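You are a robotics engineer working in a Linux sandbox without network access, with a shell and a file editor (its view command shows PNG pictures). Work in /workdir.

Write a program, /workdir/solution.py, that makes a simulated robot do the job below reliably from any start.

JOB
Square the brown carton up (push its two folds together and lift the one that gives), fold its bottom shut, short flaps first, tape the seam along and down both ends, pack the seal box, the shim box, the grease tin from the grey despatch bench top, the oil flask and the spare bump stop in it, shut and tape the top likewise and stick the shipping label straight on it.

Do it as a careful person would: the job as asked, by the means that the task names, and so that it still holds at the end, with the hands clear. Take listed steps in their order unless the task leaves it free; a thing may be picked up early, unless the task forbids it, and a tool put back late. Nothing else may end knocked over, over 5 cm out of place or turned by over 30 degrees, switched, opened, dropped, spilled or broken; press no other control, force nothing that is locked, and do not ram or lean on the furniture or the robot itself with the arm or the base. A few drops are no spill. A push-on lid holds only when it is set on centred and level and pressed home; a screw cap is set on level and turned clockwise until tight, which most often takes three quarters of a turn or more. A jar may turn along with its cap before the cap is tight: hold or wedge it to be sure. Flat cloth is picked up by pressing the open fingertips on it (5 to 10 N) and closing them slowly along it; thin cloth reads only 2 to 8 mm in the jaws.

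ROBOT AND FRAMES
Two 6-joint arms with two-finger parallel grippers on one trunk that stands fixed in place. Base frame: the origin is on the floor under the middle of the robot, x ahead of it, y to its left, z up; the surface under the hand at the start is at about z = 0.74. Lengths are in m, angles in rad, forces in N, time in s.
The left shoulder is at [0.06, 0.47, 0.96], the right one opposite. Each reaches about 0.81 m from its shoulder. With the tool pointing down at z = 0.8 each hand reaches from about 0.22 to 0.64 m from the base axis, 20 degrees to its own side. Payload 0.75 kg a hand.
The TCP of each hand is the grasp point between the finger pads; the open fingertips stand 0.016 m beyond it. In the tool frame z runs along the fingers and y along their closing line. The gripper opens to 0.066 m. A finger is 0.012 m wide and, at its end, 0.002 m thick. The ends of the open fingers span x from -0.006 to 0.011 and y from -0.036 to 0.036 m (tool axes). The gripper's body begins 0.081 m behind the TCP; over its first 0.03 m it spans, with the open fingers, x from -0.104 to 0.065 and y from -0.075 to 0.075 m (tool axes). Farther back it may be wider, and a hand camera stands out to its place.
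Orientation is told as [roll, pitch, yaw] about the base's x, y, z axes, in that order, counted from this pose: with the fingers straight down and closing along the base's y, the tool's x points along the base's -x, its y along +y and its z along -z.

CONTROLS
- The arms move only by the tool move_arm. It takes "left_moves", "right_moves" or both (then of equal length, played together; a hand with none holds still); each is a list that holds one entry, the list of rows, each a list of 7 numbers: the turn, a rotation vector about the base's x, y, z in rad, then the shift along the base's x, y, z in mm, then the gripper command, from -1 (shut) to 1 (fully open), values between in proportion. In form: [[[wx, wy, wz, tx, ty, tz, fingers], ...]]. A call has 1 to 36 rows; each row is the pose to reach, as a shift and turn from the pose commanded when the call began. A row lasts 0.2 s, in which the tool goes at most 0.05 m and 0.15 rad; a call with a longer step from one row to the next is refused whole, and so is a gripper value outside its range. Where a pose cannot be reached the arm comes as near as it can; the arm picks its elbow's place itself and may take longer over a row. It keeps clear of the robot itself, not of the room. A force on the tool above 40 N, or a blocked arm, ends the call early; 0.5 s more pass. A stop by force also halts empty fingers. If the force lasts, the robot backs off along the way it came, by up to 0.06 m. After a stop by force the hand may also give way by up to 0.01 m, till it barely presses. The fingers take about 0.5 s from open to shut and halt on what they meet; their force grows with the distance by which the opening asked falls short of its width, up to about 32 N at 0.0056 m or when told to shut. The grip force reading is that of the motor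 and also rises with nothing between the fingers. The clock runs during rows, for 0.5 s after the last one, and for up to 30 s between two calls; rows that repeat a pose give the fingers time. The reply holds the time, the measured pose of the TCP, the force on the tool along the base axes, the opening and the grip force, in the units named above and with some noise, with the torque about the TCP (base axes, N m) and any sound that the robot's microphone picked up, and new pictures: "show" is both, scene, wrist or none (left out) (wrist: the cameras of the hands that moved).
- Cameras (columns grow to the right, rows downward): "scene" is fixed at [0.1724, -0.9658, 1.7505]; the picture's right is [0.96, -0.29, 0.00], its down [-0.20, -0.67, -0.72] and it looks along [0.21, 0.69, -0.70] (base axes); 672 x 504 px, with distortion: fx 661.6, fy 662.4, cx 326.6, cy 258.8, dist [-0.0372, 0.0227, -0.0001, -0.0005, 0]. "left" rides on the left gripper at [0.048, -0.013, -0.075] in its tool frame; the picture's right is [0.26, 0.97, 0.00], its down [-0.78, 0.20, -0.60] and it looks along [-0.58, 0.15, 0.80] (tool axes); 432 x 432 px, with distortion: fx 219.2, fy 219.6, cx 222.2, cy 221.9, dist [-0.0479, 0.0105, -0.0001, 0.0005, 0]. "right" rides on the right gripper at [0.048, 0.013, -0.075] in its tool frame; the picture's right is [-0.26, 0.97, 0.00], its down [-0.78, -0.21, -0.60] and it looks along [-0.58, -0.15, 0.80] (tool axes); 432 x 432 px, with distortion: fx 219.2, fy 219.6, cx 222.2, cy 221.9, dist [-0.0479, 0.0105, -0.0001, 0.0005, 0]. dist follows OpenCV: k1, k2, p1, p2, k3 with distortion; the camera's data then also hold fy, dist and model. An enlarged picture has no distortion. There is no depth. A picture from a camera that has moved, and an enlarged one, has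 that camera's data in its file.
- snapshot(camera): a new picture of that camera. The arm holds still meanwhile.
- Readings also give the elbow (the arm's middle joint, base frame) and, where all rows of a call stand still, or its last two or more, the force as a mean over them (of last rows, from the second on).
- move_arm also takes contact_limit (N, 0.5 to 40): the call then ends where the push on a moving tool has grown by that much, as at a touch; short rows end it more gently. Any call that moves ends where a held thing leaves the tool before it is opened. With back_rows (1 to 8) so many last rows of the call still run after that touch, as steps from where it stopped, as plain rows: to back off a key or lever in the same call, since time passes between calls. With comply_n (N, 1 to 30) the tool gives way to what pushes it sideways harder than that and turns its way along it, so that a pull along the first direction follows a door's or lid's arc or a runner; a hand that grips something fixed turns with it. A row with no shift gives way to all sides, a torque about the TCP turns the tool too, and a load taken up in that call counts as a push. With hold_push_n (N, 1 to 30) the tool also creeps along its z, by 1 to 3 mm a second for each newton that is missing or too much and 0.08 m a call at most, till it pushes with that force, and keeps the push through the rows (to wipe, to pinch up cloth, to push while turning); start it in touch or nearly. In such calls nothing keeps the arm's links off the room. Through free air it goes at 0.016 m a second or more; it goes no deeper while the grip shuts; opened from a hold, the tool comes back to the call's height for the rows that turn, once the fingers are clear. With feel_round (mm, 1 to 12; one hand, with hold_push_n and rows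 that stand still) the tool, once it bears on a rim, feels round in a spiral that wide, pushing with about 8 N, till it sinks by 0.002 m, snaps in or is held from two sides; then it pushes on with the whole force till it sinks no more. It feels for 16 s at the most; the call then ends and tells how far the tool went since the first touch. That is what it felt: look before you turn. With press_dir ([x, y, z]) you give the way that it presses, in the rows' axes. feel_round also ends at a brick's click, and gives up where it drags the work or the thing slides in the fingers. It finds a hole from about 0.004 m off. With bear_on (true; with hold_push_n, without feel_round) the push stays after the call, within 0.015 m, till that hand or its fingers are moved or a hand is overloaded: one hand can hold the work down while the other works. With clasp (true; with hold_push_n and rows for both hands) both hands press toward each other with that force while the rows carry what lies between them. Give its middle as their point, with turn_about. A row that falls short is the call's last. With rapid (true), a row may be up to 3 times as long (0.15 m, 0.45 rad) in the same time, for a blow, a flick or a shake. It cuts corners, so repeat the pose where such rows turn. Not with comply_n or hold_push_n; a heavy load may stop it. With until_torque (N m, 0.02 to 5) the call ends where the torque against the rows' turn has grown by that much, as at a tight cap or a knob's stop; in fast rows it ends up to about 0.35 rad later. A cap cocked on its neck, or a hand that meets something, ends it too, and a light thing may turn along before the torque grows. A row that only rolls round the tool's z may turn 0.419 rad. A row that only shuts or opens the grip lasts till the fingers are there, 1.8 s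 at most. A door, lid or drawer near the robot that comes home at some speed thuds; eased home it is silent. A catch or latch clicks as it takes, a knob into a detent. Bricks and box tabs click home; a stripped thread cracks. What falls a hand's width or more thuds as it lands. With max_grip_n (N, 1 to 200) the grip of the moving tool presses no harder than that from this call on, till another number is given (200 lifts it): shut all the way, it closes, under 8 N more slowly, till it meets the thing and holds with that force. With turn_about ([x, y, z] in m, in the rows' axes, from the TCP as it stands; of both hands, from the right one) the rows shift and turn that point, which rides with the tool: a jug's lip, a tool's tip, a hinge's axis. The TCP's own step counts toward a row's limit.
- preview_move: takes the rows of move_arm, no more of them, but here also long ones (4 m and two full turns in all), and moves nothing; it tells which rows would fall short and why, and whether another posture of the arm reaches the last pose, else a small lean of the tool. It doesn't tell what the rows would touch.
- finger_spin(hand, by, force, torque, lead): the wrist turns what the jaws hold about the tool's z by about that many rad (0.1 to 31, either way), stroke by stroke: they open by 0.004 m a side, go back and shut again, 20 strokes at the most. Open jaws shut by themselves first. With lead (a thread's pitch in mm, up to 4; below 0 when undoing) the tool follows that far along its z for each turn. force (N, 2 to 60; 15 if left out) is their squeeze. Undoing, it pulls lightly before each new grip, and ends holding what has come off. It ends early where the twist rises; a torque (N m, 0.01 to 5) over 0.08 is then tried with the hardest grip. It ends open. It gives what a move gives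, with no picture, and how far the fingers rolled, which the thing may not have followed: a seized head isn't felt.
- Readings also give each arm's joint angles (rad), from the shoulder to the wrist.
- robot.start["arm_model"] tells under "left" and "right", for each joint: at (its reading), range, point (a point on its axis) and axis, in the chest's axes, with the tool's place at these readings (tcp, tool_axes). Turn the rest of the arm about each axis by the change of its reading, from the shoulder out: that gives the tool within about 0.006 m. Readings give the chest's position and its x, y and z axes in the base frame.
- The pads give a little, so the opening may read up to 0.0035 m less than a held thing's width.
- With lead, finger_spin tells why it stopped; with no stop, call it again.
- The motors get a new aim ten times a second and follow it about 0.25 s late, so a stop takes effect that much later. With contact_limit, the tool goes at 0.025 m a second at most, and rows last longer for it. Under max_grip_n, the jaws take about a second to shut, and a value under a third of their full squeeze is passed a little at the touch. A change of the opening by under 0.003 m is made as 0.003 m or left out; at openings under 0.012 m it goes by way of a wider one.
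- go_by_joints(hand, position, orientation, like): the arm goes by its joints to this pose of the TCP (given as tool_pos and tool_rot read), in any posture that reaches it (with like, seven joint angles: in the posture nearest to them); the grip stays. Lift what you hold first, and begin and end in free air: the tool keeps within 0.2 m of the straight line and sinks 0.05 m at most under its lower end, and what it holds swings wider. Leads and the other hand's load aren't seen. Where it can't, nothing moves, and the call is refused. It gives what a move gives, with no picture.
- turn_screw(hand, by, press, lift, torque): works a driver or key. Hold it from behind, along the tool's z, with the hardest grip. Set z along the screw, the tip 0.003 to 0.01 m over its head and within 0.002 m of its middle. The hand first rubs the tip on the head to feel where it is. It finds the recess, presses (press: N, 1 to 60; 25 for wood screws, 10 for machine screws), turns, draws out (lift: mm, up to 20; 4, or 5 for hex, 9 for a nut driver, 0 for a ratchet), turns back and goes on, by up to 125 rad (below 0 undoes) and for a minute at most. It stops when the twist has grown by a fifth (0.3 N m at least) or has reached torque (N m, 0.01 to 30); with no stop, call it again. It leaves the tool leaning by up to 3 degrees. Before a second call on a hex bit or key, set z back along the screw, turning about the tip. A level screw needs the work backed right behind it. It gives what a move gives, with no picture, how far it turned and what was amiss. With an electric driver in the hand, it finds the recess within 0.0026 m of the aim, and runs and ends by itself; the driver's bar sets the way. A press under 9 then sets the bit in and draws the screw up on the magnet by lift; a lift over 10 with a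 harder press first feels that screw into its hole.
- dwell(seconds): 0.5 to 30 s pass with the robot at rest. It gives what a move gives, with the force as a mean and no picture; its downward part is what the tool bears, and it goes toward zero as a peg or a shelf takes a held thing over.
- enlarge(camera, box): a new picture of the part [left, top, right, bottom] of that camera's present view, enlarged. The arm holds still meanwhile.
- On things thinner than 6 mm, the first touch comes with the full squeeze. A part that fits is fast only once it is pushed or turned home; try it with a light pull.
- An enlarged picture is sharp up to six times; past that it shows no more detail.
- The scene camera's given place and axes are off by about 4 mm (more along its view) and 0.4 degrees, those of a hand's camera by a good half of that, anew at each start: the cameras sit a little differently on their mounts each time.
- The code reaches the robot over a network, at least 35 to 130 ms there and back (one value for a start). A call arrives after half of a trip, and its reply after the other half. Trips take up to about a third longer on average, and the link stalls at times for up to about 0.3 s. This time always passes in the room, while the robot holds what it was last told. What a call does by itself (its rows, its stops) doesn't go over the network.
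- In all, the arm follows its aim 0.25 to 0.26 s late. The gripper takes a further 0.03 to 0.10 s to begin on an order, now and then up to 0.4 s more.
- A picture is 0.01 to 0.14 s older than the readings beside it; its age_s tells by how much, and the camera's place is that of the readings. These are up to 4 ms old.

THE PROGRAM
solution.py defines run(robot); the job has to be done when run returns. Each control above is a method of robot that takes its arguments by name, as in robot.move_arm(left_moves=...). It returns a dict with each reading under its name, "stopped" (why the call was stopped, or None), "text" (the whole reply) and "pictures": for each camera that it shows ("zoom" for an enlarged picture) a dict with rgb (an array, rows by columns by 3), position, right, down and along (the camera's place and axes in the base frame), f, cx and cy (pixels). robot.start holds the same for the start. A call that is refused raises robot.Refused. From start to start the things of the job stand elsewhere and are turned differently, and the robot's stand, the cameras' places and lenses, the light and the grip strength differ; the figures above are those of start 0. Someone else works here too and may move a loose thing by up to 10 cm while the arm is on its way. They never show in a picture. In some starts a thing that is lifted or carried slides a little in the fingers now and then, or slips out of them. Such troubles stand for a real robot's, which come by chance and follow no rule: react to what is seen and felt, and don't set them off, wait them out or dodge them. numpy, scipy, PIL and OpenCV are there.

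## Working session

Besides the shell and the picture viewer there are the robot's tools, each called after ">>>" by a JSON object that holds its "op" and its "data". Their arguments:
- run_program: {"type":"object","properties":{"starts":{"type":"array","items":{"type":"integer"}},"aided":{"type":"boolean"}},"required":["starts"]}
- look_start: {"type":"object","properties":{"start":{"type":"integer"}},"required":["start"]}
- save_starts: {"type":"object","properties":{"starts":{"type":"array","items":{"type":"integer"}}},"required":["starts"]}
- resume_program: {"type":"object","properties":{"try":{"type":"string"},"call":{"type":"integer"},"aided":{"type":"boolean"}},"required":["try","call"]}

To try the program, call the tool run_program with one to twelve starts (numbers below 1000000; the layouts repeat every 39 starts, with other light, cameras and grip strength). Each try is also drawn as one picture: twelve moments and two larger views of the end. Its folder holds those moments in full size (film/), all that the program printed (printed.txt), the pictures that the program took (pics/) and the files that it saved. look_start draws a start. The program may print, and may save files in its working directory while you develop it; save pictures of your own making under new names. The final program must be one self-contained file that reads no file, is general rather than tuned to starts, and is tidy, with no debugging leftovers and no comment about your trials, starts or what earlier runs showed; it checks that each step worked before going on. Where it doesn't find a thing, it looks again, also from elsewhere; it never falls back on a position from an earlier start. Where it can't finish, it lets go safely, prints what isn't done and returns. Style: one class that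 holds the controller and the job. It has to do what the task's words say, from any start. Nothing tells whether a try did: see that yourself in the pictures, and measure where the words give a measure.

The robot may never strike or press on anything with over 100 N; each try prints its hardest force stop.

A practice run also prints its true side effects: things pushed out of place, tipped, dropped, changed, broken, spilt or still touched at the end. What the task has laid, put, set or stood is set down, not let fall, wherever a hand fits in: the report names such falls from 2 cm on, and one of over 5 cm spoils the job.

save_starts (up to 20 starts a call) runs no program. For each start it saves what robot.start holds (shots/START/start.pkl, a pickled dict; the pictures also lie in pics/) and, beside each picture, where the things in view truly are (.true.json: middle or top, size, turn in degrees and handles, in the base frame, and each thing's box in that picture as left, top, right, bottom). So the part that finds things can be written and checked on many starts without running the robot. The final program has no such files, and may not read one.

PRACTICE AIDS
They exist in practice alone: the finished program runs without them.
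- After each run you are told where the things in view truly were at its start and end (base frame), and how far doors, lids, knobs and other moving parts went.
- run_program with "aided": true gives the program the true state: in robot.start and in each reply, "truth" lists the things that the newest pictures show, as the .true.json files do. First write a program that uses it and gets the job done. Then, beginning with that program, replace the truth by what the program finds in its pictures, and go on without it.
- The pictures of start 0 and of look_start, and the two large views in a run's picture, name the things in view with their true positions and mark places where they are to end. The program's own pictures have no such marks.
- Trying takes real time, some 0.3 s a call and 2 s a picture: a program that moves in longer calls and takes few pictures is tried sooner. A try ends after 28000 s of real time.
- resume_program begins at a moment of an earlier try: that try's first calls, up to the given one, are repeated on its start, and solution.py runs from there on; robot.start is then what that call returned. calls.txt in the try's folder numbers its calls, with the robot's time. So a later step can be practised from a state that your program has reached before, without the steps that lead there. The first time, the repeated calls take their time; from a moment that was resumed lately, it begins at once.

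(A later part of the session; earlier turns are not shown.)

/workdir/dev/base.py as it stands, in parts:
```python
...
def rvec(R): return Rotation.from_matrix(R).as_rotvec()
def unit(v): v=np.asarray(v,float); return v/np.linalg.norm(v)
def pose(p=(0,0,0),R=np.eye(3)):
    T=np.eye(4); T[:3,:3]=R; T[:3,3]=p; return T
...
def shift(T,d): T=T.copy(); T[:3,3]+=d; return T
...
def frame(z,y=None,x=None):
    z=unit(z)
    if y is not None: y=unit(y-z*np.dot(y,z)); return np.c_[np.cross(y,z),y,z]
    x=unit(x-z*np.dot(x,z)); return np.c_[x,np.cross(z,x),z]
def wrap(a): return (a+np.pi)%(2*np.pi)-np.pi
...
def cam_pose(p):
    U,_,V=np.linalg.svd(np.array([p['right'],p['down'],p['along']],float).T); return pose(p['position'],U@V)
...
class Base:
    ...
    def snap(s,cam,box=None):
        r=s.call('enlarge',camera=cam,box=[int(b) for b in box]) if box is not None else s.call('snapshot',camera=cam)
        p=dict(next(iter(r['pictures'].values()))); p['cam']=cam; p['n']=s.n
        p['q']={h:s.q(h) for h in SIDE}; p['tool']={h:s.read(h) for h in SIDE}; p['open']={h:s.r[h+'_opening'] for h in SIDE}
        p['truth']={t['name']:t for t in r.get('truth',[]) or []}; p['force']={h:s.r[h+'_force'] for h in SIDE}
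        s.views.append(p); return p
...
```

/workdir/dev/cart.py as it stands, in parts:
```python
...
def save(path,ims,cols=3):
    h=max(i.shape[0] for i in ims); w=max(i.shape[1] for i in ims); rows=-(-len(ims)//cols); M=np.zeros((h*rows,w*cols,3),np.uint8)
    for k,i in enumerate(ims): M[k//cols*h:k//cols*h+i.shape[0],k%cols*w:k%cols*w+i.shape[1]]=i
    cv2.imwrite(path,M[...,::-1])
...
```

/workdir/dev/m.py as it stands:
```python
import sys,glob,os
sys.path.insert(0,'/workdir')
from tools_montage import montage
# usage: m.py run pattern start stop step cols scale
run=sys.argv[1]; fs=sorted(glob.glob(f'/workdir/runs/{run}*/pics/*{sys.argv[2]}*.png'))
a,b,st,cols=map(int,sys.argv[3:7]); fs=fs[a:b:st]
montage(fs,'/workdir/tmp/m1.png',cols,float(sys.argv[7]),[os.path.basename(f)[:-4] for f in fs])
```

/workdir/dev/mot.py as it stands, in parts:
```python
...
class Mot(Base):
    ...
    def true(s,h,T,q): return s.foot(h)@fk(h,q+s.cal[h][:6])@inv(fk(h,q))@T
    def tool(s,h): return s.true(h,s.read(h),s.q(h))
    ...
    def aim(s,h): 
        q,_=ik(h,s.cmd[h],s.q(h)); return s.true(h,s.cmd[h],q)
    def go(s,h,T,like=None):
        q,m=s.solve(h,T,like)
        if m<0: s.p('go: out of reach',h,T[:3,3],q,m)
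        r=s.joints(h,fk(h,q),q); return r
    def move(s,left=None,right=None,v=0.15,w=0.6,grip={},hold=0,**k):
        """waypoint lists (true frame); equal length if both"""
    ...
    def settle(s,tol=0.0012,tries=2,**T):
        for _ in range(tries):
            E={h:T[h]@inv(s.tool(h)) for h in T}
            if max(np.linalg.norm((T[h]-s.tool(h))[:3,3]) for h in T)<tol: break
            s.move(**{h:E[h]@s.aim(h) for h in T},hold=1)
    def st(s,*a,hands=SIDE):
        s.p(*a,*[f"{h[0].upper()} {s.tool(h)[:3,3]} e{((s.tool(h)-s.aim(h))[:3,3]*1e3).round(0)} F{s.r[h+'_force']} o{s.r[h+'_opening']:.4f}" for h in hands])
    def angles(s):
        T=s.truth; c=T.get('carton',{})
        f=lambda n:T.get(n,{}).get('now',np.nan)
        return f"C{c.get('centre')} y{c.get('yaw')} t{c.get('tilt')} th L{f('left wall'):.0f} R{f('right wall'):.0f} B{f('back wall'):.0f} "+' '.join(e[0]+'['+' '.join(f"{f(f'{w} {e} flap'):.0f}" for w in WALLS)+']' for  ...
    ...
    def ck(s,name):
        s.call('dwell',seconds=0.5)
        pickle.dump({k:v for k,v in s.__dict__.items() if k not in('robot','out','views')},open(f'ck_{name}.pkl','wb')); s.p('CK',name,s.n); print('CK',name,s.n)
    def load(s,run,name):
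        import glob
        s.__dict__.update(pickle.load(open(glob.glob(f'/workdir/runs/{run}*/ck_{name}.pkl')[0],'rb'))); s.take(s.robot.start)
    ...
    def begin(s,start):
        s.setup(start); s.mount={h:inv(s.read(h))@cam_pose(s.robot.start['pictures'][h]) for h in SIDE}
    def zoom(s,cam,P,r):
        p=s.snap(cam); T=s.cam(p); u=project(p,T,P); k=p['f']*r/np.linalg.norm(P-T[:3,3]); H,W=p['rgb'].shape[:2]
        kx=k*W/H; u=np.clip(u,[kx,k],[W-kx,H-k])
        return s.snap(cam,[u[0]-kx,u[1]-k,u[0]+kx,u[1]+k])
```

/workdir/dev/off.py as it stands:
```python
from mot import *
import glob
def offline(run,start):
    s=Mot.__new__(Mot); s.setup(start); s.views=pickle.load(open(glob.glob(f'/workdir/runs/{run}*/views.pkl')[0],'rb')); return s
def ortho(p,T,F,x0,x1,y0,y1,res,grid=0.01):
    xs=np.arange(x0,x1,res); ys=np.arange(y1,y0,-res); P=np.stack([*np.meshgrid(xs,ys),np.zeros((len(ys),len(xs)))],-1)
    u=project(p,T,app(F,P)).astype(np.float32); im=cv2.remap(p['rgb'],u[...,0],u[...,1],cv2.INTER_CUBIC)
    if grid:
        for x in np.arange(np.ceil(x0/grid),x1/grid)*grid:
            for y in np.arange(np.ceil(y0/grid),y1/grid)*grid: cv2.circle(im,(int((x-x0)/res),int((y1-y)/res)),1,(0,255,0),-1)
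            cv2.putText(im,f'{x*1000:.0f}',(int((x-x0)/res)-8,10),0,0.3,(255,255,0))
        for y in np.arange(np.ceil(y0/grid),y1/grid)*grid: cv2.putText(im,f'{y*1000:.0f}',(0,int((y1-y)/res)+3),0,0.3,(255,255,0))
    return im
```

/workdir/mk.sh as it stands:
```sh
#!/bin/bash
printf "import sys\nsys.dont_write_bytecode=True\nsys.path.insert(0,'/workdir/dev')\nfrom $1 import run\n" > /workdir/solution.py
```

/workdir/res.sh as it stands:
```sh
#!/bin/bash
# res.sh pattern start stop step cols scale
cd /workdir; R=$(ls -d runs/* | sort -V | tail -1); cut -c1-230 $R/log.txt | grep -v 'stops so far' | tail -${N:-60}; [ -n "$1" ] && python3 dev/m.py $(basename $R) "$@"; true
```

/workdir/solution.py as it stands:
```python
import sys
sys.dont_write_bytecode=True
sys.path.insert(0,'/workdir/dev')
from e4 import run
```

```bash
cd /workdir; ./res.sh scene 0 12 1 4 0.5
```

```text
[26 23.9] L [0.385 0.087 0.759] e[ 9. 15. -7.] F[-2.5, 9.5, 6.9] o0.0661 R [ 0.383 -0.207  0.923] e[ 0. -0.  3.] F[-2.4, -4.3, 10.1] o0.0661
[28 23.9] relax C[0.379, -0.049, 0.742] y-91.0 t0 th L83 R83 B97 b[nan -0 nan -0] t[nan -0 -0 -0]
[29 25.5] L [0.385 0.087 0.759] e[ 9. 15. -7.] F[-1.6, 8.9, 5.4] o0.0658 R [ 0.383 -0.187  0.924] e[ 1. -2.  4.] F[-3.9, -4.5, 11.6] o0.0661
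[31 25.5] 90 C[0.379, -0.05, 0.742] y-91.0 t0 th L90 R90 B90 b[nan -0 nan -0] t[nan -0 -0 -0]
[32 26.9] L [0.395 0.096 0.758] e[19. 24. -7.] F[-0.8, 16.3, 4.2] o0.0661 R [ 0.389 -0.17   0.924] e[  6. -13.   6.] F[-12.1, -18.9, 17.1] o0.0661
[34 26.9] 100 C[0.387, -0.051, 0.742] y-92.0 t0 th L96 R96 B84 b[nan -0 nan -0] t[nan -0 -0 -0]
[35 28.3] STOPPED move_arm stopped in row 4 (right hand): the force on the tool passed its limit at 40 N (the readings are from after the stop); the commanded pose is now the measured one
[35 28.3] L [0.398 0.1   0.758] e[22. 28. -8.] F[-1.2, 2.4, 0.5] o0.0661 R [ 0.402 -0.166  0.922] e[-0.  0. -0.] F[7.0, 2.5, -1.0] o0.0658
[37 28.3] 110 C[0.396, -0.065, 0.742] y-90.0 t0 th L103 R103 B77 b[nan -0 -0 -0] t[nan -0 -0 -0]
[38 31.2] L [0.398 0.1   0.758] e[22. 28. -8.] F[0.2, 0.9, 0.6] o0.0661 R [ 0.377 -0.306  0.977] e[-6.  1. -3.] F[1.3, 0.6, -6.6] o0.0661
[40 31.2] free C[0.385, -0.051, 0.742] y-94.0 t0 th L37 R37 B143 b[0 nan nan -0] t[0 nan -0 -0]
[43 36.9] later C[0.385, -0.051, 0.742] y-94.0 t0 th L37 Rnan B143 b[0 nan nan -0] t[0 nan -0 -0]
[46 47.8] later C[0.385, -0.051, 0.742] y-94.0 t0 th L37 Rnan B143 b[0 nan nan -0] t[0 nan -0 -0]
```

```bash
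cd /workdir
cat > dev/e5.py <<'E'
from mot import *
def run(robot):
    s=Mot(robot); s.begin(21); h='right'
    cam=cam_pose(robot.start['pictures']['scene'])[:3,3]
    s.go('left',pose([0.3,0.5,1.05],R0))
    P=np.array([0.45,-0.12,1.0]); d=unit(P-cam); z=unit(np.cross(d,Z)); z*=np.sign(z[0])
    for R in (frame(z,y=d),frame(z,x=d),frame(z,x=-d)):
        T=pose(P+z*0.08,R); s.go(h,T)
        for g in (1,-1):
            s.move(grip={h:g},hold=4); s.zoom('scene',P,0.13)
    s.save()
E
./mk.sh e5; cat > tmp/g2.py <<'E'
import sys; sys.path.insert(0,'/workdir/dev')
from off import *
s=offline('010',21); V=s.views[1::2]; ims=[]
for i,p in enumerate(V[:4]):
    T=s.true('right',p['tool']['right'],p['q']['right']); R=T[:3,:3]
    F=pose(T[:3,3],np.c_[R[:,2],R[:,0 if i<2 else 1],np.cross(R[:,2],R[:,0 if i<2 else 1])])
    ims.append((ortho(p,s.cam(p),F,-.24,.04,-.12,.11,0.0004,0.02)/255)**.6*255)
save('/workdir/tmp/m1.png',[i.astype(np.uint8) for i in ims],2)
E
```

```text
(no output)
```

>>> {"op": "run_program", "data": {"starts": [21]}}

```text
start 21: the program ran to its end; ended at 22 s after 22 calls; force stops 0; side effects: none; picture: runs/010_start21/film.png
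truly, at the start (base frame, m): brown carton middle [0.37, -0.065, 0.742], turned -90.0 degrees; seal box middle [0.255, 0.235, 0.756], turned -87.0 degrees; brown carton inside top [0.325, -0.065, 0.828], turned -90.0 degrees; shim box middle [0.565, 0.08, 0.751], turned 93.0 degrees; grease tin middle [0.33, 0.135, 0.753], turned -80.0 degrees; oil flask middle [0.34, 0.243, 0.755], turned -93.0 degrees; spare bump stop middle [0.433, 0.264, 0.76], turned -16.0 degrees; shipping label middle [0.525, 0.195, 0.815], turned -90.0 degrees; brown carton left wall middle [0.37, -0.03, 0.749], turned to 2.0 degrees (shut 90.0, open 0.0); brown carton left bottom flap middle [0.28, -0.03, 0.749], turned to 0.0 degrees (shut 90.0, open 0.0); brown carton front bottom flap middle [0.276, -0.065, 0.742], turned to 0.0 degrees (shut 90.0, open 0.0); brown carton left top flap middle [0.46, -0.03, 0.749], turned to 0.0 degrees (shut 90.0, open 0.0); brown carton front top flap middle [0.464, -0.065, 0.742], turned to 0.0 degrees (shut 90.0, open 0.0); brown carton back wall middle [0.37, -0.235, 0.752], turned to 178.0 degrees (shut 90.0, open 0.0); brown carton back bottom flap middle [0.276, -0.235, 0.752], turned to 0.0 degrees (shut 90.0, open 0.0); brown carton back top flap middle [0.464, -0.235, 0.752], turned to 0.0 degrees (shut 90.0, open 0.0)
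truly, at the end (base frame, m): brown carton middle [0.37, -0.065, 0.742], turned -90.0 degrees; seal box middle [0.255, 0.235, 0.756], turned -87.0 degrees; brown carton inside top [0.325, -0.065, 0.828], turned -90.0 degrees; shim box middle [0.565, 0.08, 0.751], turned 93.0 degrees; grease tin middle [0.33, 0.135, 0.753], turned -80.0 degrees; oil flask middle [0.34, 0.243, 0.755], turned -93.0 degrees; spare bump stop middle [0.433, 0.264, 0.76], turned -16.0 degrees; shipping label middle [0.525, 0.195, 0.815], turned -90.0 degrees; leaflet middle [0.729, -0.17, 0.873], turned -90.0 degrees; brown carton back top flap middle [0.464, -0.235, 0.752], turned to 0.0 degrees (shut 90.0, open 0.0); brown carton front top flap middle [0.464, -0.065, 0.742], turned to 0.0 degrees (shut 90.0, open 0.0); brown carton left top flap middle [0.46, -0.03, 0.749], turned to 0.0 degrees (shut 90.0, open 0.0); brown carton right top flap middle [0.46, -0.27, 0.745], turned to -0.0 degrees (shut 90.0, open 0.0); brown carton back wall middle [0.37, -0.235, 0.752], turned to 178.0 degrees (shut 90.0, open 0.0); brown carton left wall middle [0.37, -0.03, 0.749], turned to 2.0 degrees (shut 90.0, open 0.0); brown carton right wall middle [0.37, -0.27, 0.745], turned to 2.0 degrees (shut 90.0, open 0.0)
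truly, parts that move: brown carton left wall turns from 90 (shut) to 0 (open) degrees: 2 at the start, 2 to 2 on the way, 2 at the end; brown carton left bottom flap turns from 90 (shut) to 0 (open) degrees: 0 at the start, 0 to 0 on the way, 0 at the end; brown carton front bottom flap turns from 90 (shut) to 0 (open) degrees: 0 at the start, 0 to 0 on the way, 0 at the end; brown carton left top flap turns from 90 (shut) to 0 (open) degrees: 0 at the start, 0 to 0 on the way, 0 at the end; brown carton front top flap turns from 90 (shut) to 0 (open) degrees: 0 at the start, 0 to 0 on the way, 0 at the end; brown carton back wall turns from 90 (shut) to 0 (open) degrees: 178 at the start, 178 to 178 on the way, 178 at the end; brown carton back bottom flap turns from 90 (shut) to 0 (open) degrees: 0 at the start, 0 to 0 on the way, 0 at the end; brown carton back top flap turns from 90 (shut) to 0 (open) degrees: 0 at the start, 0 to 0 on the way, 0 at the end
```

```bash
cd /workdir; ./res.sh; python3 tmp/g2.py
```

```text
(no output)
```

View /workdir/tmp/m1.png

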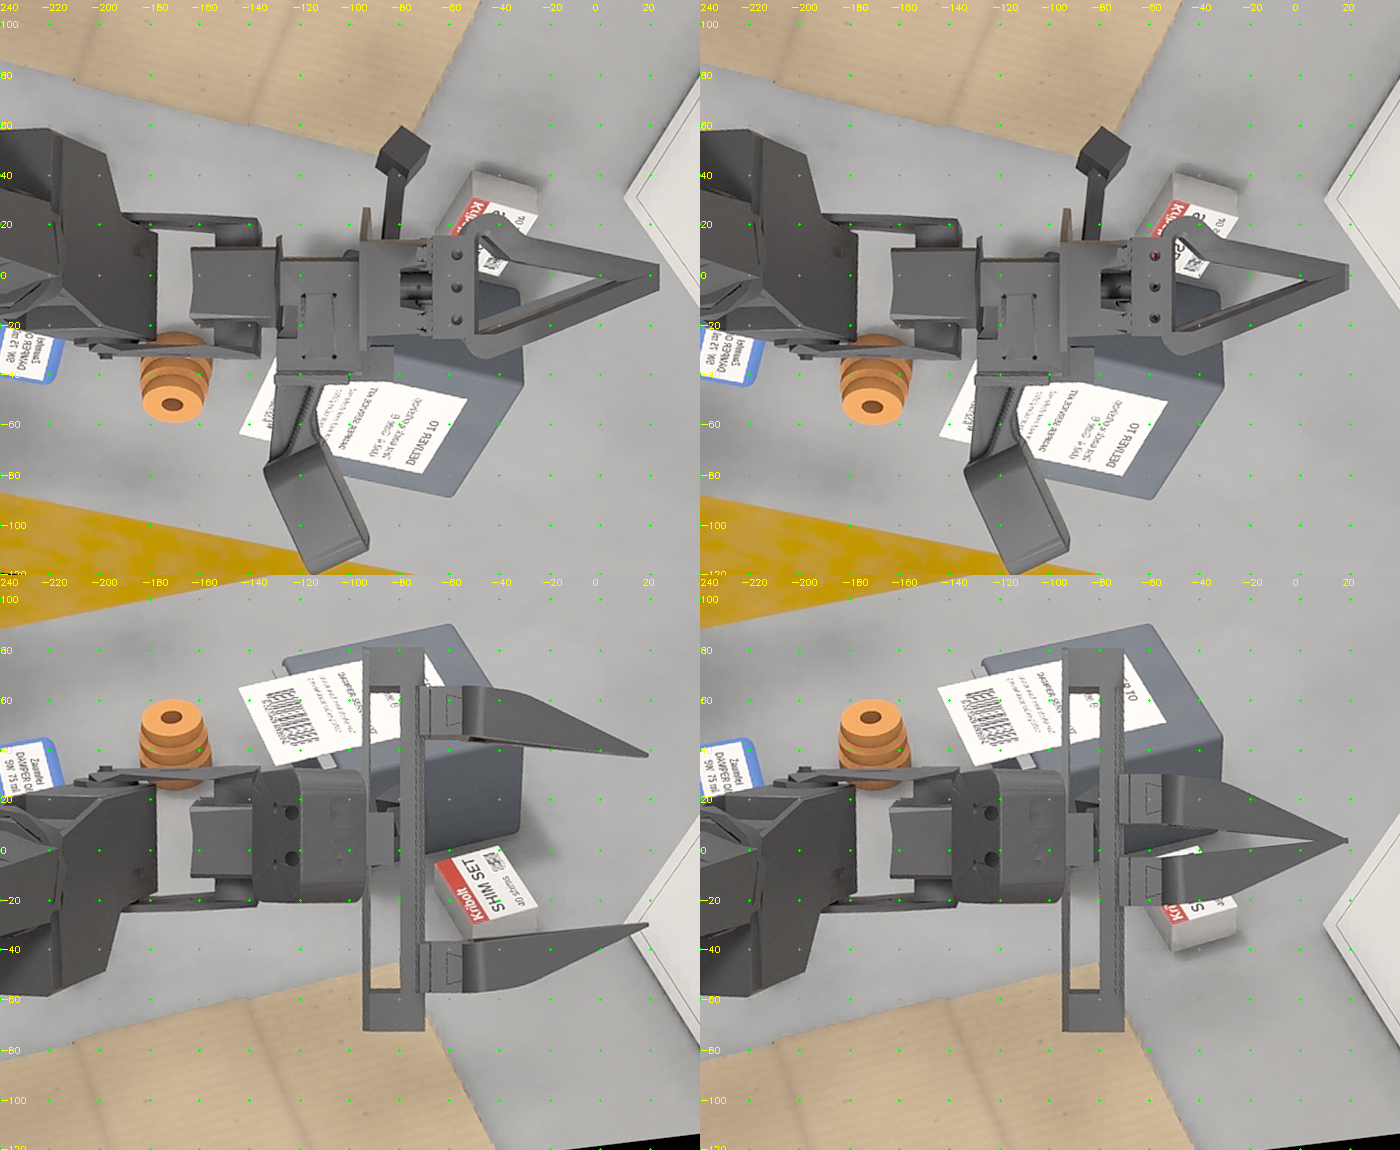

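```bash
cd /workdir
cat > dev/e6.py <<'E'
from mot import *
ROLLER=np.array([.1415,-.05,.029])
def run(robot):
    s=Mot(robot); s.begin(21); h='right'
    G=pose([0.399,-0.498,0.74],rz(D(5)))
    b=D(20); grasp=pose([-0.045,-0.0165,0.027],frame([np.sin(b),0,-np.cos(b)],x=-X))
    T=G@grasp
    s.go(h,shift(T,Z*.12)); s.move(right=shift(T,Z*.04),hold=1,grip={h:0.4}); s.settle(right=shift(T,Z*.04))
    s.move(right=shift(s.aim(h),-Z*.04),v=.08,hold=1); s.settle(right=T); s.st(hands=[h]); s.snap(h)
    s.move(grip={h:-1},hold=5); s.st(hands=[h]); s.snap(h); s.ck('grasp')
    s.move(right=shift(s.aim(h),Z*.15),v=.08,hold=3); s.st(hands=[h]); s.snap(h); s.snap('scene'); s.p(s.truth['red tape gun'])
    def gun(p,psi,along=Y):   # roller centre at p, moving along
        zg=np.cross(along,Z)*-1; into=-Z; lay=-along
        xg=into*np.cos(psi)-lay*np.sin(psi); R=np.c_[xg,np.cross(zg,xg),zg]
        return pose(p-R@ROLLER,R)@grasp
    Tl=pose([0.37,0.02,0.77],frame([0,-.5,-.87],x=-Z))
    s.go('left',shift(Tl,Z*.1)); s.move(left=shift(Tl,-Z*.012),v=.08,hold=1)
    p=np.array([0.40,-0.30,0.766])
    s.move(right=gun(p+Z*.1,D(-30)),hold=2); s.st(); s.snap(h); s.snap('scene'); s.p(s.truth['red tape gun'],s.q(h)); s.ck('above')
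    s.save()
E
./mk.sh e6
```

```text
(no output)
```

>>> {"op": "run_program", "data": {"starts": [21], "aided": true}}

```text
start 21: the program ran to its end; ended at 23 s after 16 calls; force stops 0; side effects: w carton left is still touched; w gun is still touched; picture: runs/011_start21/film.png
truly, at the start (base frame, m): brown carton middle [0.37, -0.065, 0.742], turned -90.0 degrees; seal box middle [0.255, 0.235, 0.756], turned -87.0 degrees; brown carton inside top [0.325, -0.065, 0.828], turned -90.0 degrees; shim box middle [0.565, 0.08, 0.751], turned 93.0 degrees; grease tin middle [0.33, 0.135, 0.753], turned -80.0 degrees; oil flask middle [0.34, 0.243, 0.755], turned -93.0 degrees; spare bump stop middle [0.433, 0.264, 0.76], turned -16.0 degrees; shipping label middle [0.525, 0.195, 0.815], turned -90.0 degrees; brown carton left wall middle [0.37, -0.03, 0.749], turned to 2.0 degrees (shut 90.0, open 0.0); brown carton left bottom flap middle [0.28, -0.03, 0.749], turned to 0.0 degrees (shut 90.0, open 0.0); brown carton front bottom flap middle [0.276, -0.065, 0.742], turned to 0.0 degrees (shut 90.0, open 0.0); brown carton left top flap middle [0.46, -0.03, 0.749], turned to 0.0 degrees (shut 90.0, open 0.0); brown carton front top flap middle [0.464, -0.065, 0.742], turned to 0.0 degrees (shut 90.0, open 0.0); brown carton back wall middle [0.37, -0.235, 0.752], turned to 178.0 degrees (shut 90.0, open 0.0); brown carton back bottom flap middle [0.276, -0.235, 0.752], turned to 0.0 degrees (shut 90.0, open 0.0); brown carton back top flap middle [0.464, -0.235, 0.752], turned to 0.0 degrees (shut 90.0, open 0.0)
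truly, at the end (base frame, m): brown carton middle [0.373, -0.068, 0.742], turned -89.0 degrees; seal box middle [0.255, 0.235, 0.756], turned -87.0 degrees; shim box middle [0.565, 0.08, 0.751], turned 93.0 degrees; grease tin middle [0.33, 0.135, 0.753], turned -80.0 degrees; oil flask middle [0.34, 0.243, 0.755], turned -93.0 degrees; spare bump stop middle [0.433, 0.264, 0.76], turned -16.0 degrees; shipping label middle [0.525, 0.195, 0.815], turned -90.0 degrees; brown carton left wall middle [0.373, -0.033, 0.748], turned to 2.0 degrees (shut 90.0, open 0.0); red tape gun middle [0.408, -0.278, 1.001], turned -59.0 degrees; brown carton left bottom flap middle [0.283, -0.034, 0.748], turned to 0.0 degrees (shut 90.0, open 0.0); brown carton left top flap middle [0.463, -0.032, 0.748], turned to 0.0 degrees (shut 90.0, open 0.0); brown carton front bottom flap middle [0.279, -0.069, 0.742], turned to 0.0 degrees (shut 90.0, open 0.0); brown carton front top flap middle [0.467, -0.067, 0.742], turned to 0.0 degrees (shut 90.0, open 0.0); label feeder middle [0.551, 0.195, 0.777], turned -90.0 degrees; brown carton back wall middle [0.375, -0.238, 0.752], turned to 178.0 degrees (shut 90.0, open 0.0); brown carton back bottom flap middle [0.281, -0.239, 0.752], turned to 0.0 degrees (shut 90.0, open 0.0)
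truly, parts that move: brown carton left wall turns from 90 (shut) to 0 (open) degrees: 2 at the start, 2 to 2 on the way, 2 at the end; brown carton left bottom flap turns from 90 (shut) to 0 (open) degrees: 0 at the start, 0 to 0 on the way, 0 at the end; brown carton front bottom flap turns from 90 (shut) to 0 (open) degrees: 0 at the start, 0 to 0 on the way, 0 at the end; brown carton left top flap turns from 90 (shut) to 0 (open) degrees: 0 at the start, 0 to 0 on the way, 0 at the end; brown carton front top flap turns from 90 (shut) to 0 (open) degrees: 0 at the start, 0 to 0 on the way, 0 at the end; brown carton back wall turns from 90 (shut) to 0 (open) degrees: 178 at the start, 178 to 178 on the way, 178 at the end; brown carton back bottom flap turns from 90 (shut) to 0 (open) degrees: 0 at the start, 0 to 0 on the way, 0 at the end; brown carton back top flap turns from 90 (shut) to 0 (open) degrees: 0 at the start, 0 to 0 on the way, 0 at the end
CK grasp 7
CK above 16
```

```bash
cd /workdir; ./res.sh '' 3 12 1 3 0.7
```

```text
[3 5.0] R [ 0.356 -0.518  0.766] e[ 0.  1. -1.] F[0.8, 0.0, -0.1] o0.0458
[5 7.0] R [ 0.355 -0.518  0.766] e[-0.  0. -1.] F[-0.3, 0.2, 1.2] o0.0220
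[7 8.1] CK grasp 7
[8 11.3] R [ 0.347 -0.516  0.903] e[ -9.   2. -14.] F[2.2, -0.4, -11.0] o0.0217
[10 11.3] {'name': 'red tape gun', 'centre': [0.392, -0.495, 0.891], 'size': [0.307, 0.125, 0.058], 'yaw': 6.0, 'tilt': 20, 'foot_top_z': [0.811, 0.972], 'handles': [[0.306, -0.52, 0.923]]}
[13 21.6] L [0.37  0.018 0.766] e[ 0. -2.  8.] F[-2.3, 5.4, 17.0] o0.0661 R [ 0.399 -0.239  1.033] e[ -3.  -3. -11.] F[-4.1, -7.8, -3.8] o0.0217
[15 21.6] {'name': 'red tape gun', 'centre': [0.407, -0.278, 1.001], 'size': [0.307, 0.125, 0.058], 'yaw': -59.0, 'tilt': 104, 'foot_top_z': [0.835, 1.167], 'handles': [[0.381, -0.218, 1.07]]} [ 1.037 -0.014  2.162  1.686 -1.094  
[16 22.8] CK above 16
```

View /workdir/tmp/m1.png

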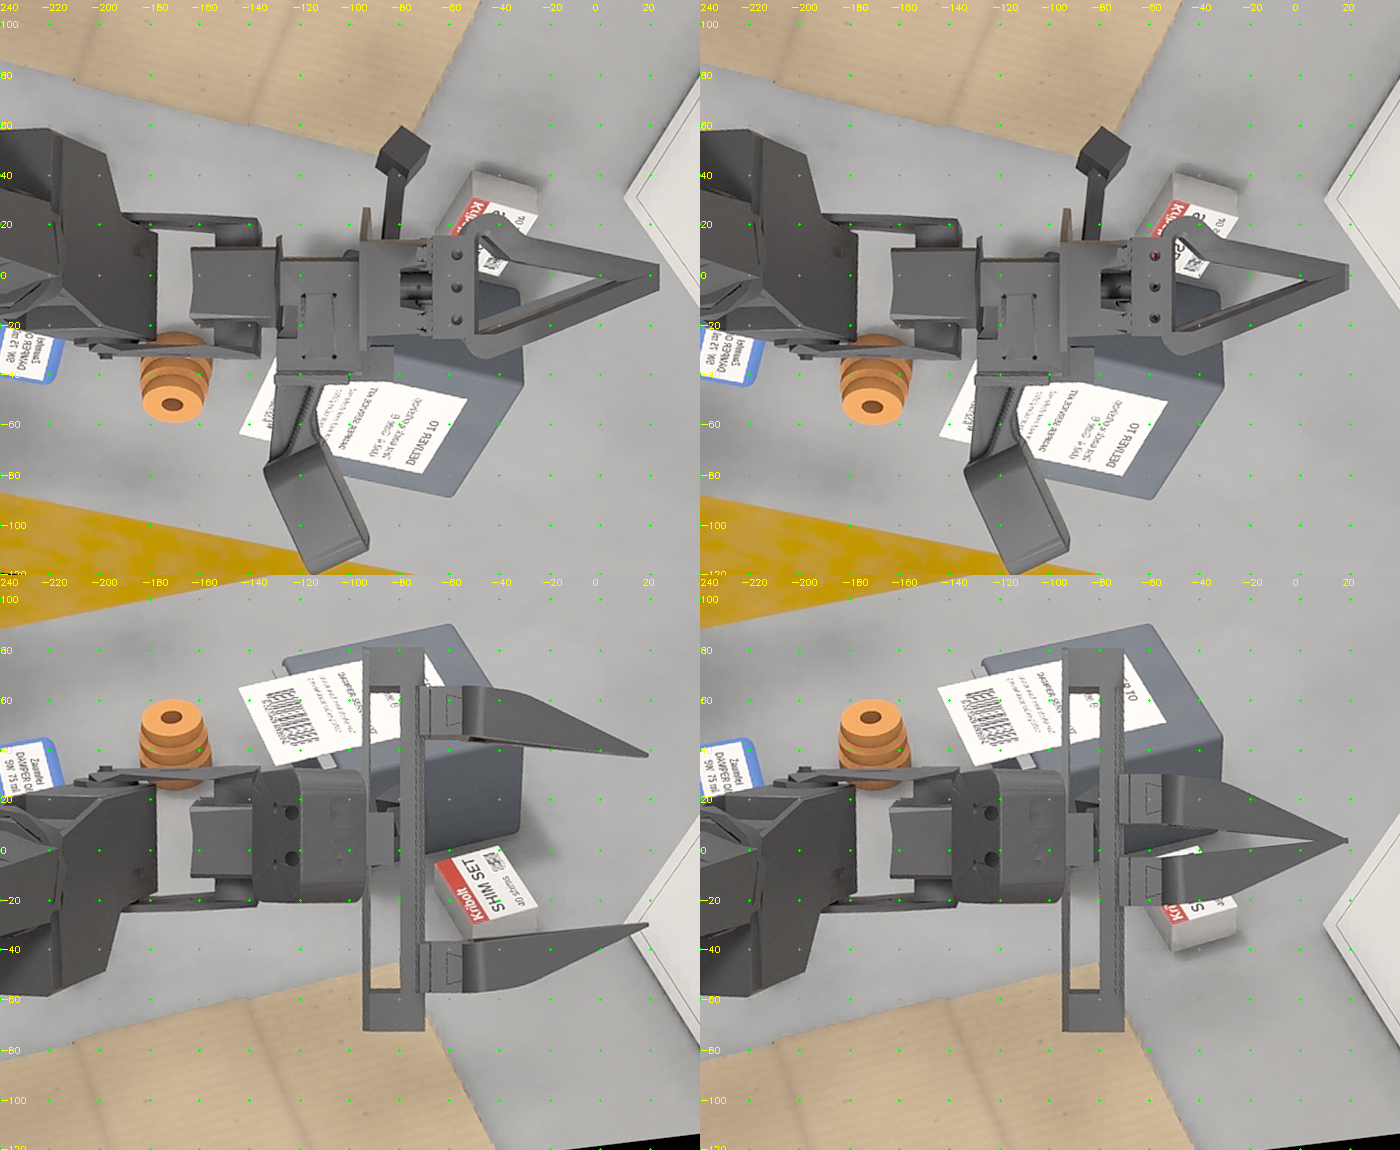

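```bash
cd /workdir; N=0 ./res.sh _ 3 12 1 3 0.7
```

```text
(no output)
```

View /workdir/tmp/m1.png

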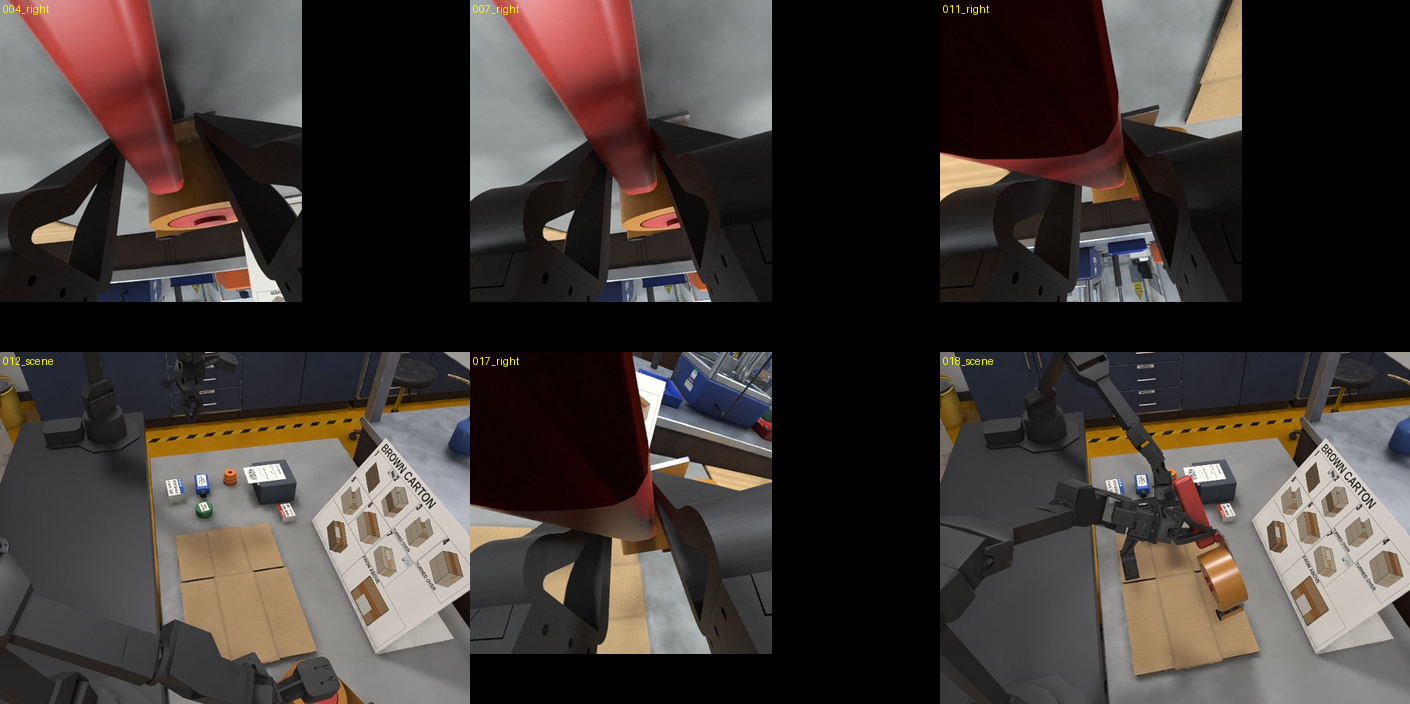

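```bash
cd /workdir; cat >> dev/mot.py <<'E'
    def gun_true(s,guess):
        t=s.truth['red tape gun']; hb=np.array([.1535,.0625,.029])
        def f(x): return pose(guess[:3,3]+x[3:],rot(x[:3])@guess[:3,:3])
        def res(x):
            G=f(x); R=G[:3,:3]
            return np.r_[(app(G,[0,0,.029])-t['centre'])*1e3,(app(G,[-.094,-.0165,.029])-t['handles'][0])*1e3,np.degrees(np.arccos(np.clip(R[2,2],-1,1)))-t['tilt'],
              np.degrees(wrap(np.arctan2(R[1,0],R[0,0])-D(t['yaw'])))*np.hypot(R[0,0],R[1,0]),(2*np.abs(R[2])@hb-np.diff(t['foot_top_z'])[0])*500,x[:3]]
        r=least_squares(res,np.zeros(6)); return f(r.x),np.abs(r.fun).max()
E
cat > dev/e7.py <<'E'
from mot import *
ROLLER=np.array([.1415,-.05,.029])
def run(robot):
    s=Mot(robot); s.load('011','above'); h='right'
    b=D(36); s.grasp=pose([-0.045,-0.0165,0.027],frame([np.sin(b),0,-np.cos(b)],x=-X))
    def gun(p,psi,along=Y):   # roller centre at p, moving along
        zg=np.cross(along,Z)*-1; into=-Z; lay=-along
        xg=into*np.cos(psi)-lay*np.sin(psi); R=np.c_[xg,np.cross(zg,xg),zg]
        return pose(p-R@ROLLER,R)@s.grasp
    def obs(tag,upd=False):
        s.zoom('scene',app(s.tool(h)@inv(s.grasp),ROLLER),0.09); G,e=s.gun_true(s.tool(h)@inv(s.grasp)); g=inv(G)@s.tool(h)
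        s.st(tag,'roller',app(G,ROLLER),'grasp',(g[:3,3]*1e3).round(0),np.degrees(rvec(g[:3,:3]@s.grasp[:3,:3].T)).round(0),round(e,1),hands=[h]); s.p(s.r['right_ft_torque'],s.angles()[:40],[k for k in s.truth if 'tape' in k])
        if upd: s.grasp=g
    obs('start',True)
    p=np.array([0.40,-0.30,0.765]); ps=D(-30)
    s.move(right=gun(p+Z*.03,ps),hold=2); obs('over')
    s.move(right=gun(p+Z*.003,ps),v=.03,hold=2); obs('touch')
    s.move(right=gun(p-Z*.003,ps),v=.03,hold=2); obs('press')
    s.move(right=gun(p-Z*.003+Y*.04,ps),v=.04,hold=2); obs('pull40')
    s.move(right=gun(p-Z*.003+Y*.10,ps),v=.04,hold=2); obs('pull100'); s.ck('pulled')
    s.move(right=gun(p+Z*.02+Y*.14,ps),v=.04,hold=2); obs('lifted')
    for a in (10,40,60):
        s.move(right=gun(p+Z*.02+Y*.14,D(a)),v=.06,hold=2); obs(f'psi{a}')
    s.move(right=gun(p+Z*.03+Y*.17,D(a)),v=.06,hold=2); obs(f'away')
    s.save()
E
./mk.sh e7
```

```text
(no output)
```

>>> {"op": "resume_program", "data": {"try": "011_start21", "call": 16, "aided": true}}

```text
start 21: the program ran to its end; ended at 44 s after 33 calls; force stops 0; side effects: w carton left is still touched; w gun is still touched; picture: runs/012_start21/film.png
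truly, at the start (base frame, m): brown carton middle [0.37, -0.065, 0.742], turned -90.0 degrees; seal box middle [0.255, 0.235, 0.756], turned -87.0 degrees; brown carton inside top [0.325, -0.065, 0.828], turned -90.0 degrees; shim box middle [0.565, 0.08, 0.751], turned 93.0 degrees; grease tin middle [0.33, 0.135, 0.753], turned -80.0 degrees; oil flask middle [0.34, 0.243, 0.755], turned -93.0 degrees; spare bump stop middle [0.433, 0.264, 0.76], turned -16.0 degrees; shipping label middle [0.525, 0.195, 0.815], turned -90.0 degrees; brown carton left wall middle [0.37, -0.03, 0.749], turned to 2.0 degrees (shut 90.0, open 0.0); brown carton left bottom flap middle [0.28, -0.03, 0.749], turned to 0.0 degrees (shut 90.0, open 0.0); brown carton front bottom flap middle [0.276, -0.065, 0.742], turned to 0.0 degrees (shut 90.0, open 0.0); brown carton left top flap middle [0.46, -0.03, 0.749], turned to 0.0 degrees (shut 90.0, open 0.0); brown carton front top flap middle [0.464, -0.065, 0.742], turned to 0.0 degrees (shut 90.0, open 0.0); brown carton back wall middle [0.37, -0.235, 0.752], turned to 178.0 degrees (shut 90.0, open 0.0); brown carton back bottom flap middle [0.276, -0.235, 0.752], turned to 0.0 degrees (shut 90.0, open 0.0); brown carton back top flap middle [0.464, -0.235, 0.752], turned to 0.0 degrees (shut 90.0, open 0.0)
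truly, at the end (base frame, m): brown carton middle [0.374, -0.069, 0.742], turned -89.0 degrees; seal box middle [0.255, 0.235, 0.756], turned -87.0 degrees; shim box middle [0.565, 0.08, 0.751], turned 93.0 degrees; grease tin middle [0.33, 0.135, 0.753], turned -80.0 degrees; oil flask middle [0.34, 0.243, 0.755], turned -93.0 degrees; spare bump stop middle [0.433, 0.264, 0.76], turned -16.0 degrees; shipping label middle [0.525, 0.195, 0.815], turned -90.0 degrees; brown carton left wall middle [0.373, -0.034, 0.748], turned to 2.0 degrees (shut 90.0, open 0.0); red tape gun middle [0.391, -0.241, 0.883], turned 94.0 degrees; brown carton left bottom flap middle [0.283, -0.035, 0.748], turned to 0.0 degrees (shut 90.0, open 0.0); brown carton left top flap middle [0.463, -0.033, 0.748], turned to 0.0 degrees (shut 90.0, open 0.0); brown carton front bottom flap middle [0.28, -0.07, 0.742], turned to 0.0 degrees (shut 90.0, open 0.0); brown carton front top flap middle [0.467, -0.068, 0.742], turned to 0.0 degrees (shut 90.0, open 0.0); brown carton back wall middle [0.375, -0.239, 0.752], turned to 178.0 degrees (shut 90.0, open 0.0); brown carton right wall middle [0.376, -0.274, 0.745], turned to 2.0 degrees (shut 90.0, open 0.0); brown carton back top flap middle [0.469, -0.238, 0.752], turned to -0.0 degrees (shut 90.0, open 0.0)
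truly, parts that move: brown carton left wall turns from 90 (shut) to 0 (open) degrees: 2 at the start, 2 to 2 on the way, 2 at the end; brown carton left bottom flap turns from 90 (shut) to 0 (open) degrees: 0 at the start, 0 to 0 on the way, 0 at the end; brown carton front bottom flap turns from 90 (shut) to 0 (open) degrees: 0 at the start, 0 to 0 on the way, 0 at the end; brown carton left top flap turns from 90 (shut) to 0 (open) degrees: 0 at the start, 0 to 0 on the way, 0 at the end; brown carton front top flap turns from 90 (shut) to 0 (open) degrees: 0 at the start, 0 to 0 on the way, 0 at the end; brown carton back wall turns from 90 (shut) to 0 (open) degrees: 178 at the start, 178 to 178 on the way, 178 at the end; brown carton back bottom flap turns from 90 (shut) to 0 (open) degrees: 0 at the start, 0 to 0 on the way, 0 at the end; brown carton back top flap turns from 90 (shut) to 0 (open) degrees: 0 at the start, 0 to 0 on the way, -0 at the end
CK pulled 34
```

```bash
cd /workdir; ./res.sh zoom 2 12 1 3 0.65
```

```text
[18 22.8] start roller [ 0.448 -0.303  0.859] grasp [-49. -17.  24.] [ 0. -2. -1.] 0.4 R [ 0.399 -0.239  1.034] e[ -3.  -3. -11.] F[-3.1, -7.0, -3.2] o0.0217
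[18 22.8] [0.27, 0.08, 0.24] C[0.373, -0.068, 0.742] y-89.0 t0 th L2  ['red tape gun']
[21 24.6] over roller [ 0.392 -0.302  0.784] grasp [-49. -17.  23.] [ 1.  0. -0.] 0.2 R [ 0.401 -0.236  0.966] e[ -4.  -3. -10.] F[-4.7, -6.6, -3.2] o0.0217
[21 24.6] [0.07, -0.22, -0.14] C[0.373, -0.068, 0.742] y-89.0 t0 th L2  ['red tape gun']
[24 26.7] touch roller [ 0.396 -0.3    0.766] grasp [-49. -16.  23.] [ 1.  0. -1.] 0.2 R [ 0.404 -0.233  0.947] e[-1.  1. -2.] F[-0.9, 1.7, 2.9] o0.0217
[24 26.7] [-0.09, 0.07, -0.22] C[0.373, -0.068, 0.742] y-89.0 t0 th L2  ['red tape gun']
[27 28.0] press roller [ 0.4   -0.3    0.766] grasp [-48. -17.  23.] [-0.  0.  0.] 0.2 R [ 0.406 -0.232  0.946] e[0. 1. 3.] F[-1.3, 1.3, 7.8] o0.0217
[27 28.0] [-0.37, 0.07, -0.27] C[0.373, -0.068, 0.742] y-89.0 t0 th L2  ['red tape gun']
[30 30.1] pull40 roller [ 0.399 -0.275  0.765] grasp [-48. -16.  23.] [ 0.  0. -1.] 0.2 R [ 0.407 -0.199  0.942] e[ 2. -5. -1.] F[-3.5, -8.0, 6.2] o0.0220
[30 30.1] [-0.64, -0.15, 0.18] C[0.373, -0.068, 0.742] y-89.0 t0 th L2  ['red tape gun']
[33 32.8] pull100 roller [ 0.4   -0.216  0.766] grasp [-49. -17.  23.] [ 1.  0. -1.] 0.2 R [ 0.408 -0.138  0.942] e[ 2. -4. -1.] F[-4.0, -8.5, 4.8] o0.0220
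[33 32.8] [-0.53, -0.14, 0.17] C[0.373, -0.068, 0.742] y-89.0 t0 th L2  ['red tape gun']
[34 34.0] CK pulled 34
[37 36.2] lifted roller [ 0.393 -0.162  0.772] grasp [-49. -17.  23.] [-0.  0. -0.] 0.1 R [ 0.403 -0.097  0.954] e[ -2.  -3. -12.] F[-3.8, -10.9, -4.3] o0.0217
[37 36.2] [0.36, -0.1, 0.23] C[0.373, -0.068, 0.742] y-89.0 t0 th L2  ['red tape gun']
[40 39.5] psi10 roller [ 0.392 -0.166  0.767] grasp [-49. -17.  23.] [ 1.  0. -0.] 0.2 R [ 0.404 -0.227  0.951] e[ -1.  -1. -16.] F[6.8, 9.2, -6.2] o0.0217
[40 39.5] [-0.03, -0.02, -0.24] C[0.373, -0.069, 0.742] y-89.0 t0 th L2  ['red tape gun']
[40 39.5] move: out of reach right -0.9769522571781142 [ 0.403 -0.016  2.625 -0.08  -0.539  4.025]
[41 41.5] text ['right hand out of reach, approached as far as the arm can: row 6 (row 6: joint 6 at its end (1 is at the shoulder); short by 0.008 m and 0.052 rad)']
[43 41.5] psi40 roller [ 0.391 -0.16   0.765] grasp [-49. -16.  23.] [-0.  1. -0.] 0.5 R [ 0.403 -0.272  0.923] e[ 1. 31. 10.] F[7.0, 7.7, -8.2] o0.0217
[43 41.5] [-0.01, -0.18, -0.17] C[0.374, -0.069, 0.742] y-89.0 t0 th L2  ['red tape gun']
[43 41.5] move: out of reach right -1.2741698303907771 [ 0.108  0.413  2.674 -0.472 -1.201  4.322]
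[44 42.4] text ['right hand out of reach, approached as far as the arm can: row 1 (row 1: joint 6 at its end (1 is at the shoulder); short by 0.006 m and 0.052 rad)']
[46 42.4] psi60 roller [ 0.391 -0.16   0.765] grasp [-49. -16.  23.] [-0.  1. -0.] 0.5 R [ 0.403 -0.272  0.923] e[ 2. 63. 68.] F[5.5, 7.2, -7.7] o0.0217
[46 42.4] [0.01, -0.17, -0.18] C[0.374, -0.069, 0.742] y-89.0 t0 th L2  ['red tape gun']
[46 42.4] move: out of reach right -1.2879055146283296 [ 0.26   0.362  2.663 -0.325 -1.139  4.336]
[49 44.1] away roller [ 0.387 -0.135  0.776] grasp [-49. -17.  23.] [-0.  0. -1.] 0.5 R [ 0.399 -0.247  0.934] e[-2. 59. 69.] F[-5.0, -6.7, -1.4] o0.0217
[49 44.1] [-0.02, 0.15, 0.19] C[0.374, -0.069, 0.742] y-89.0 t0 th L2  ['red tape gun']
```

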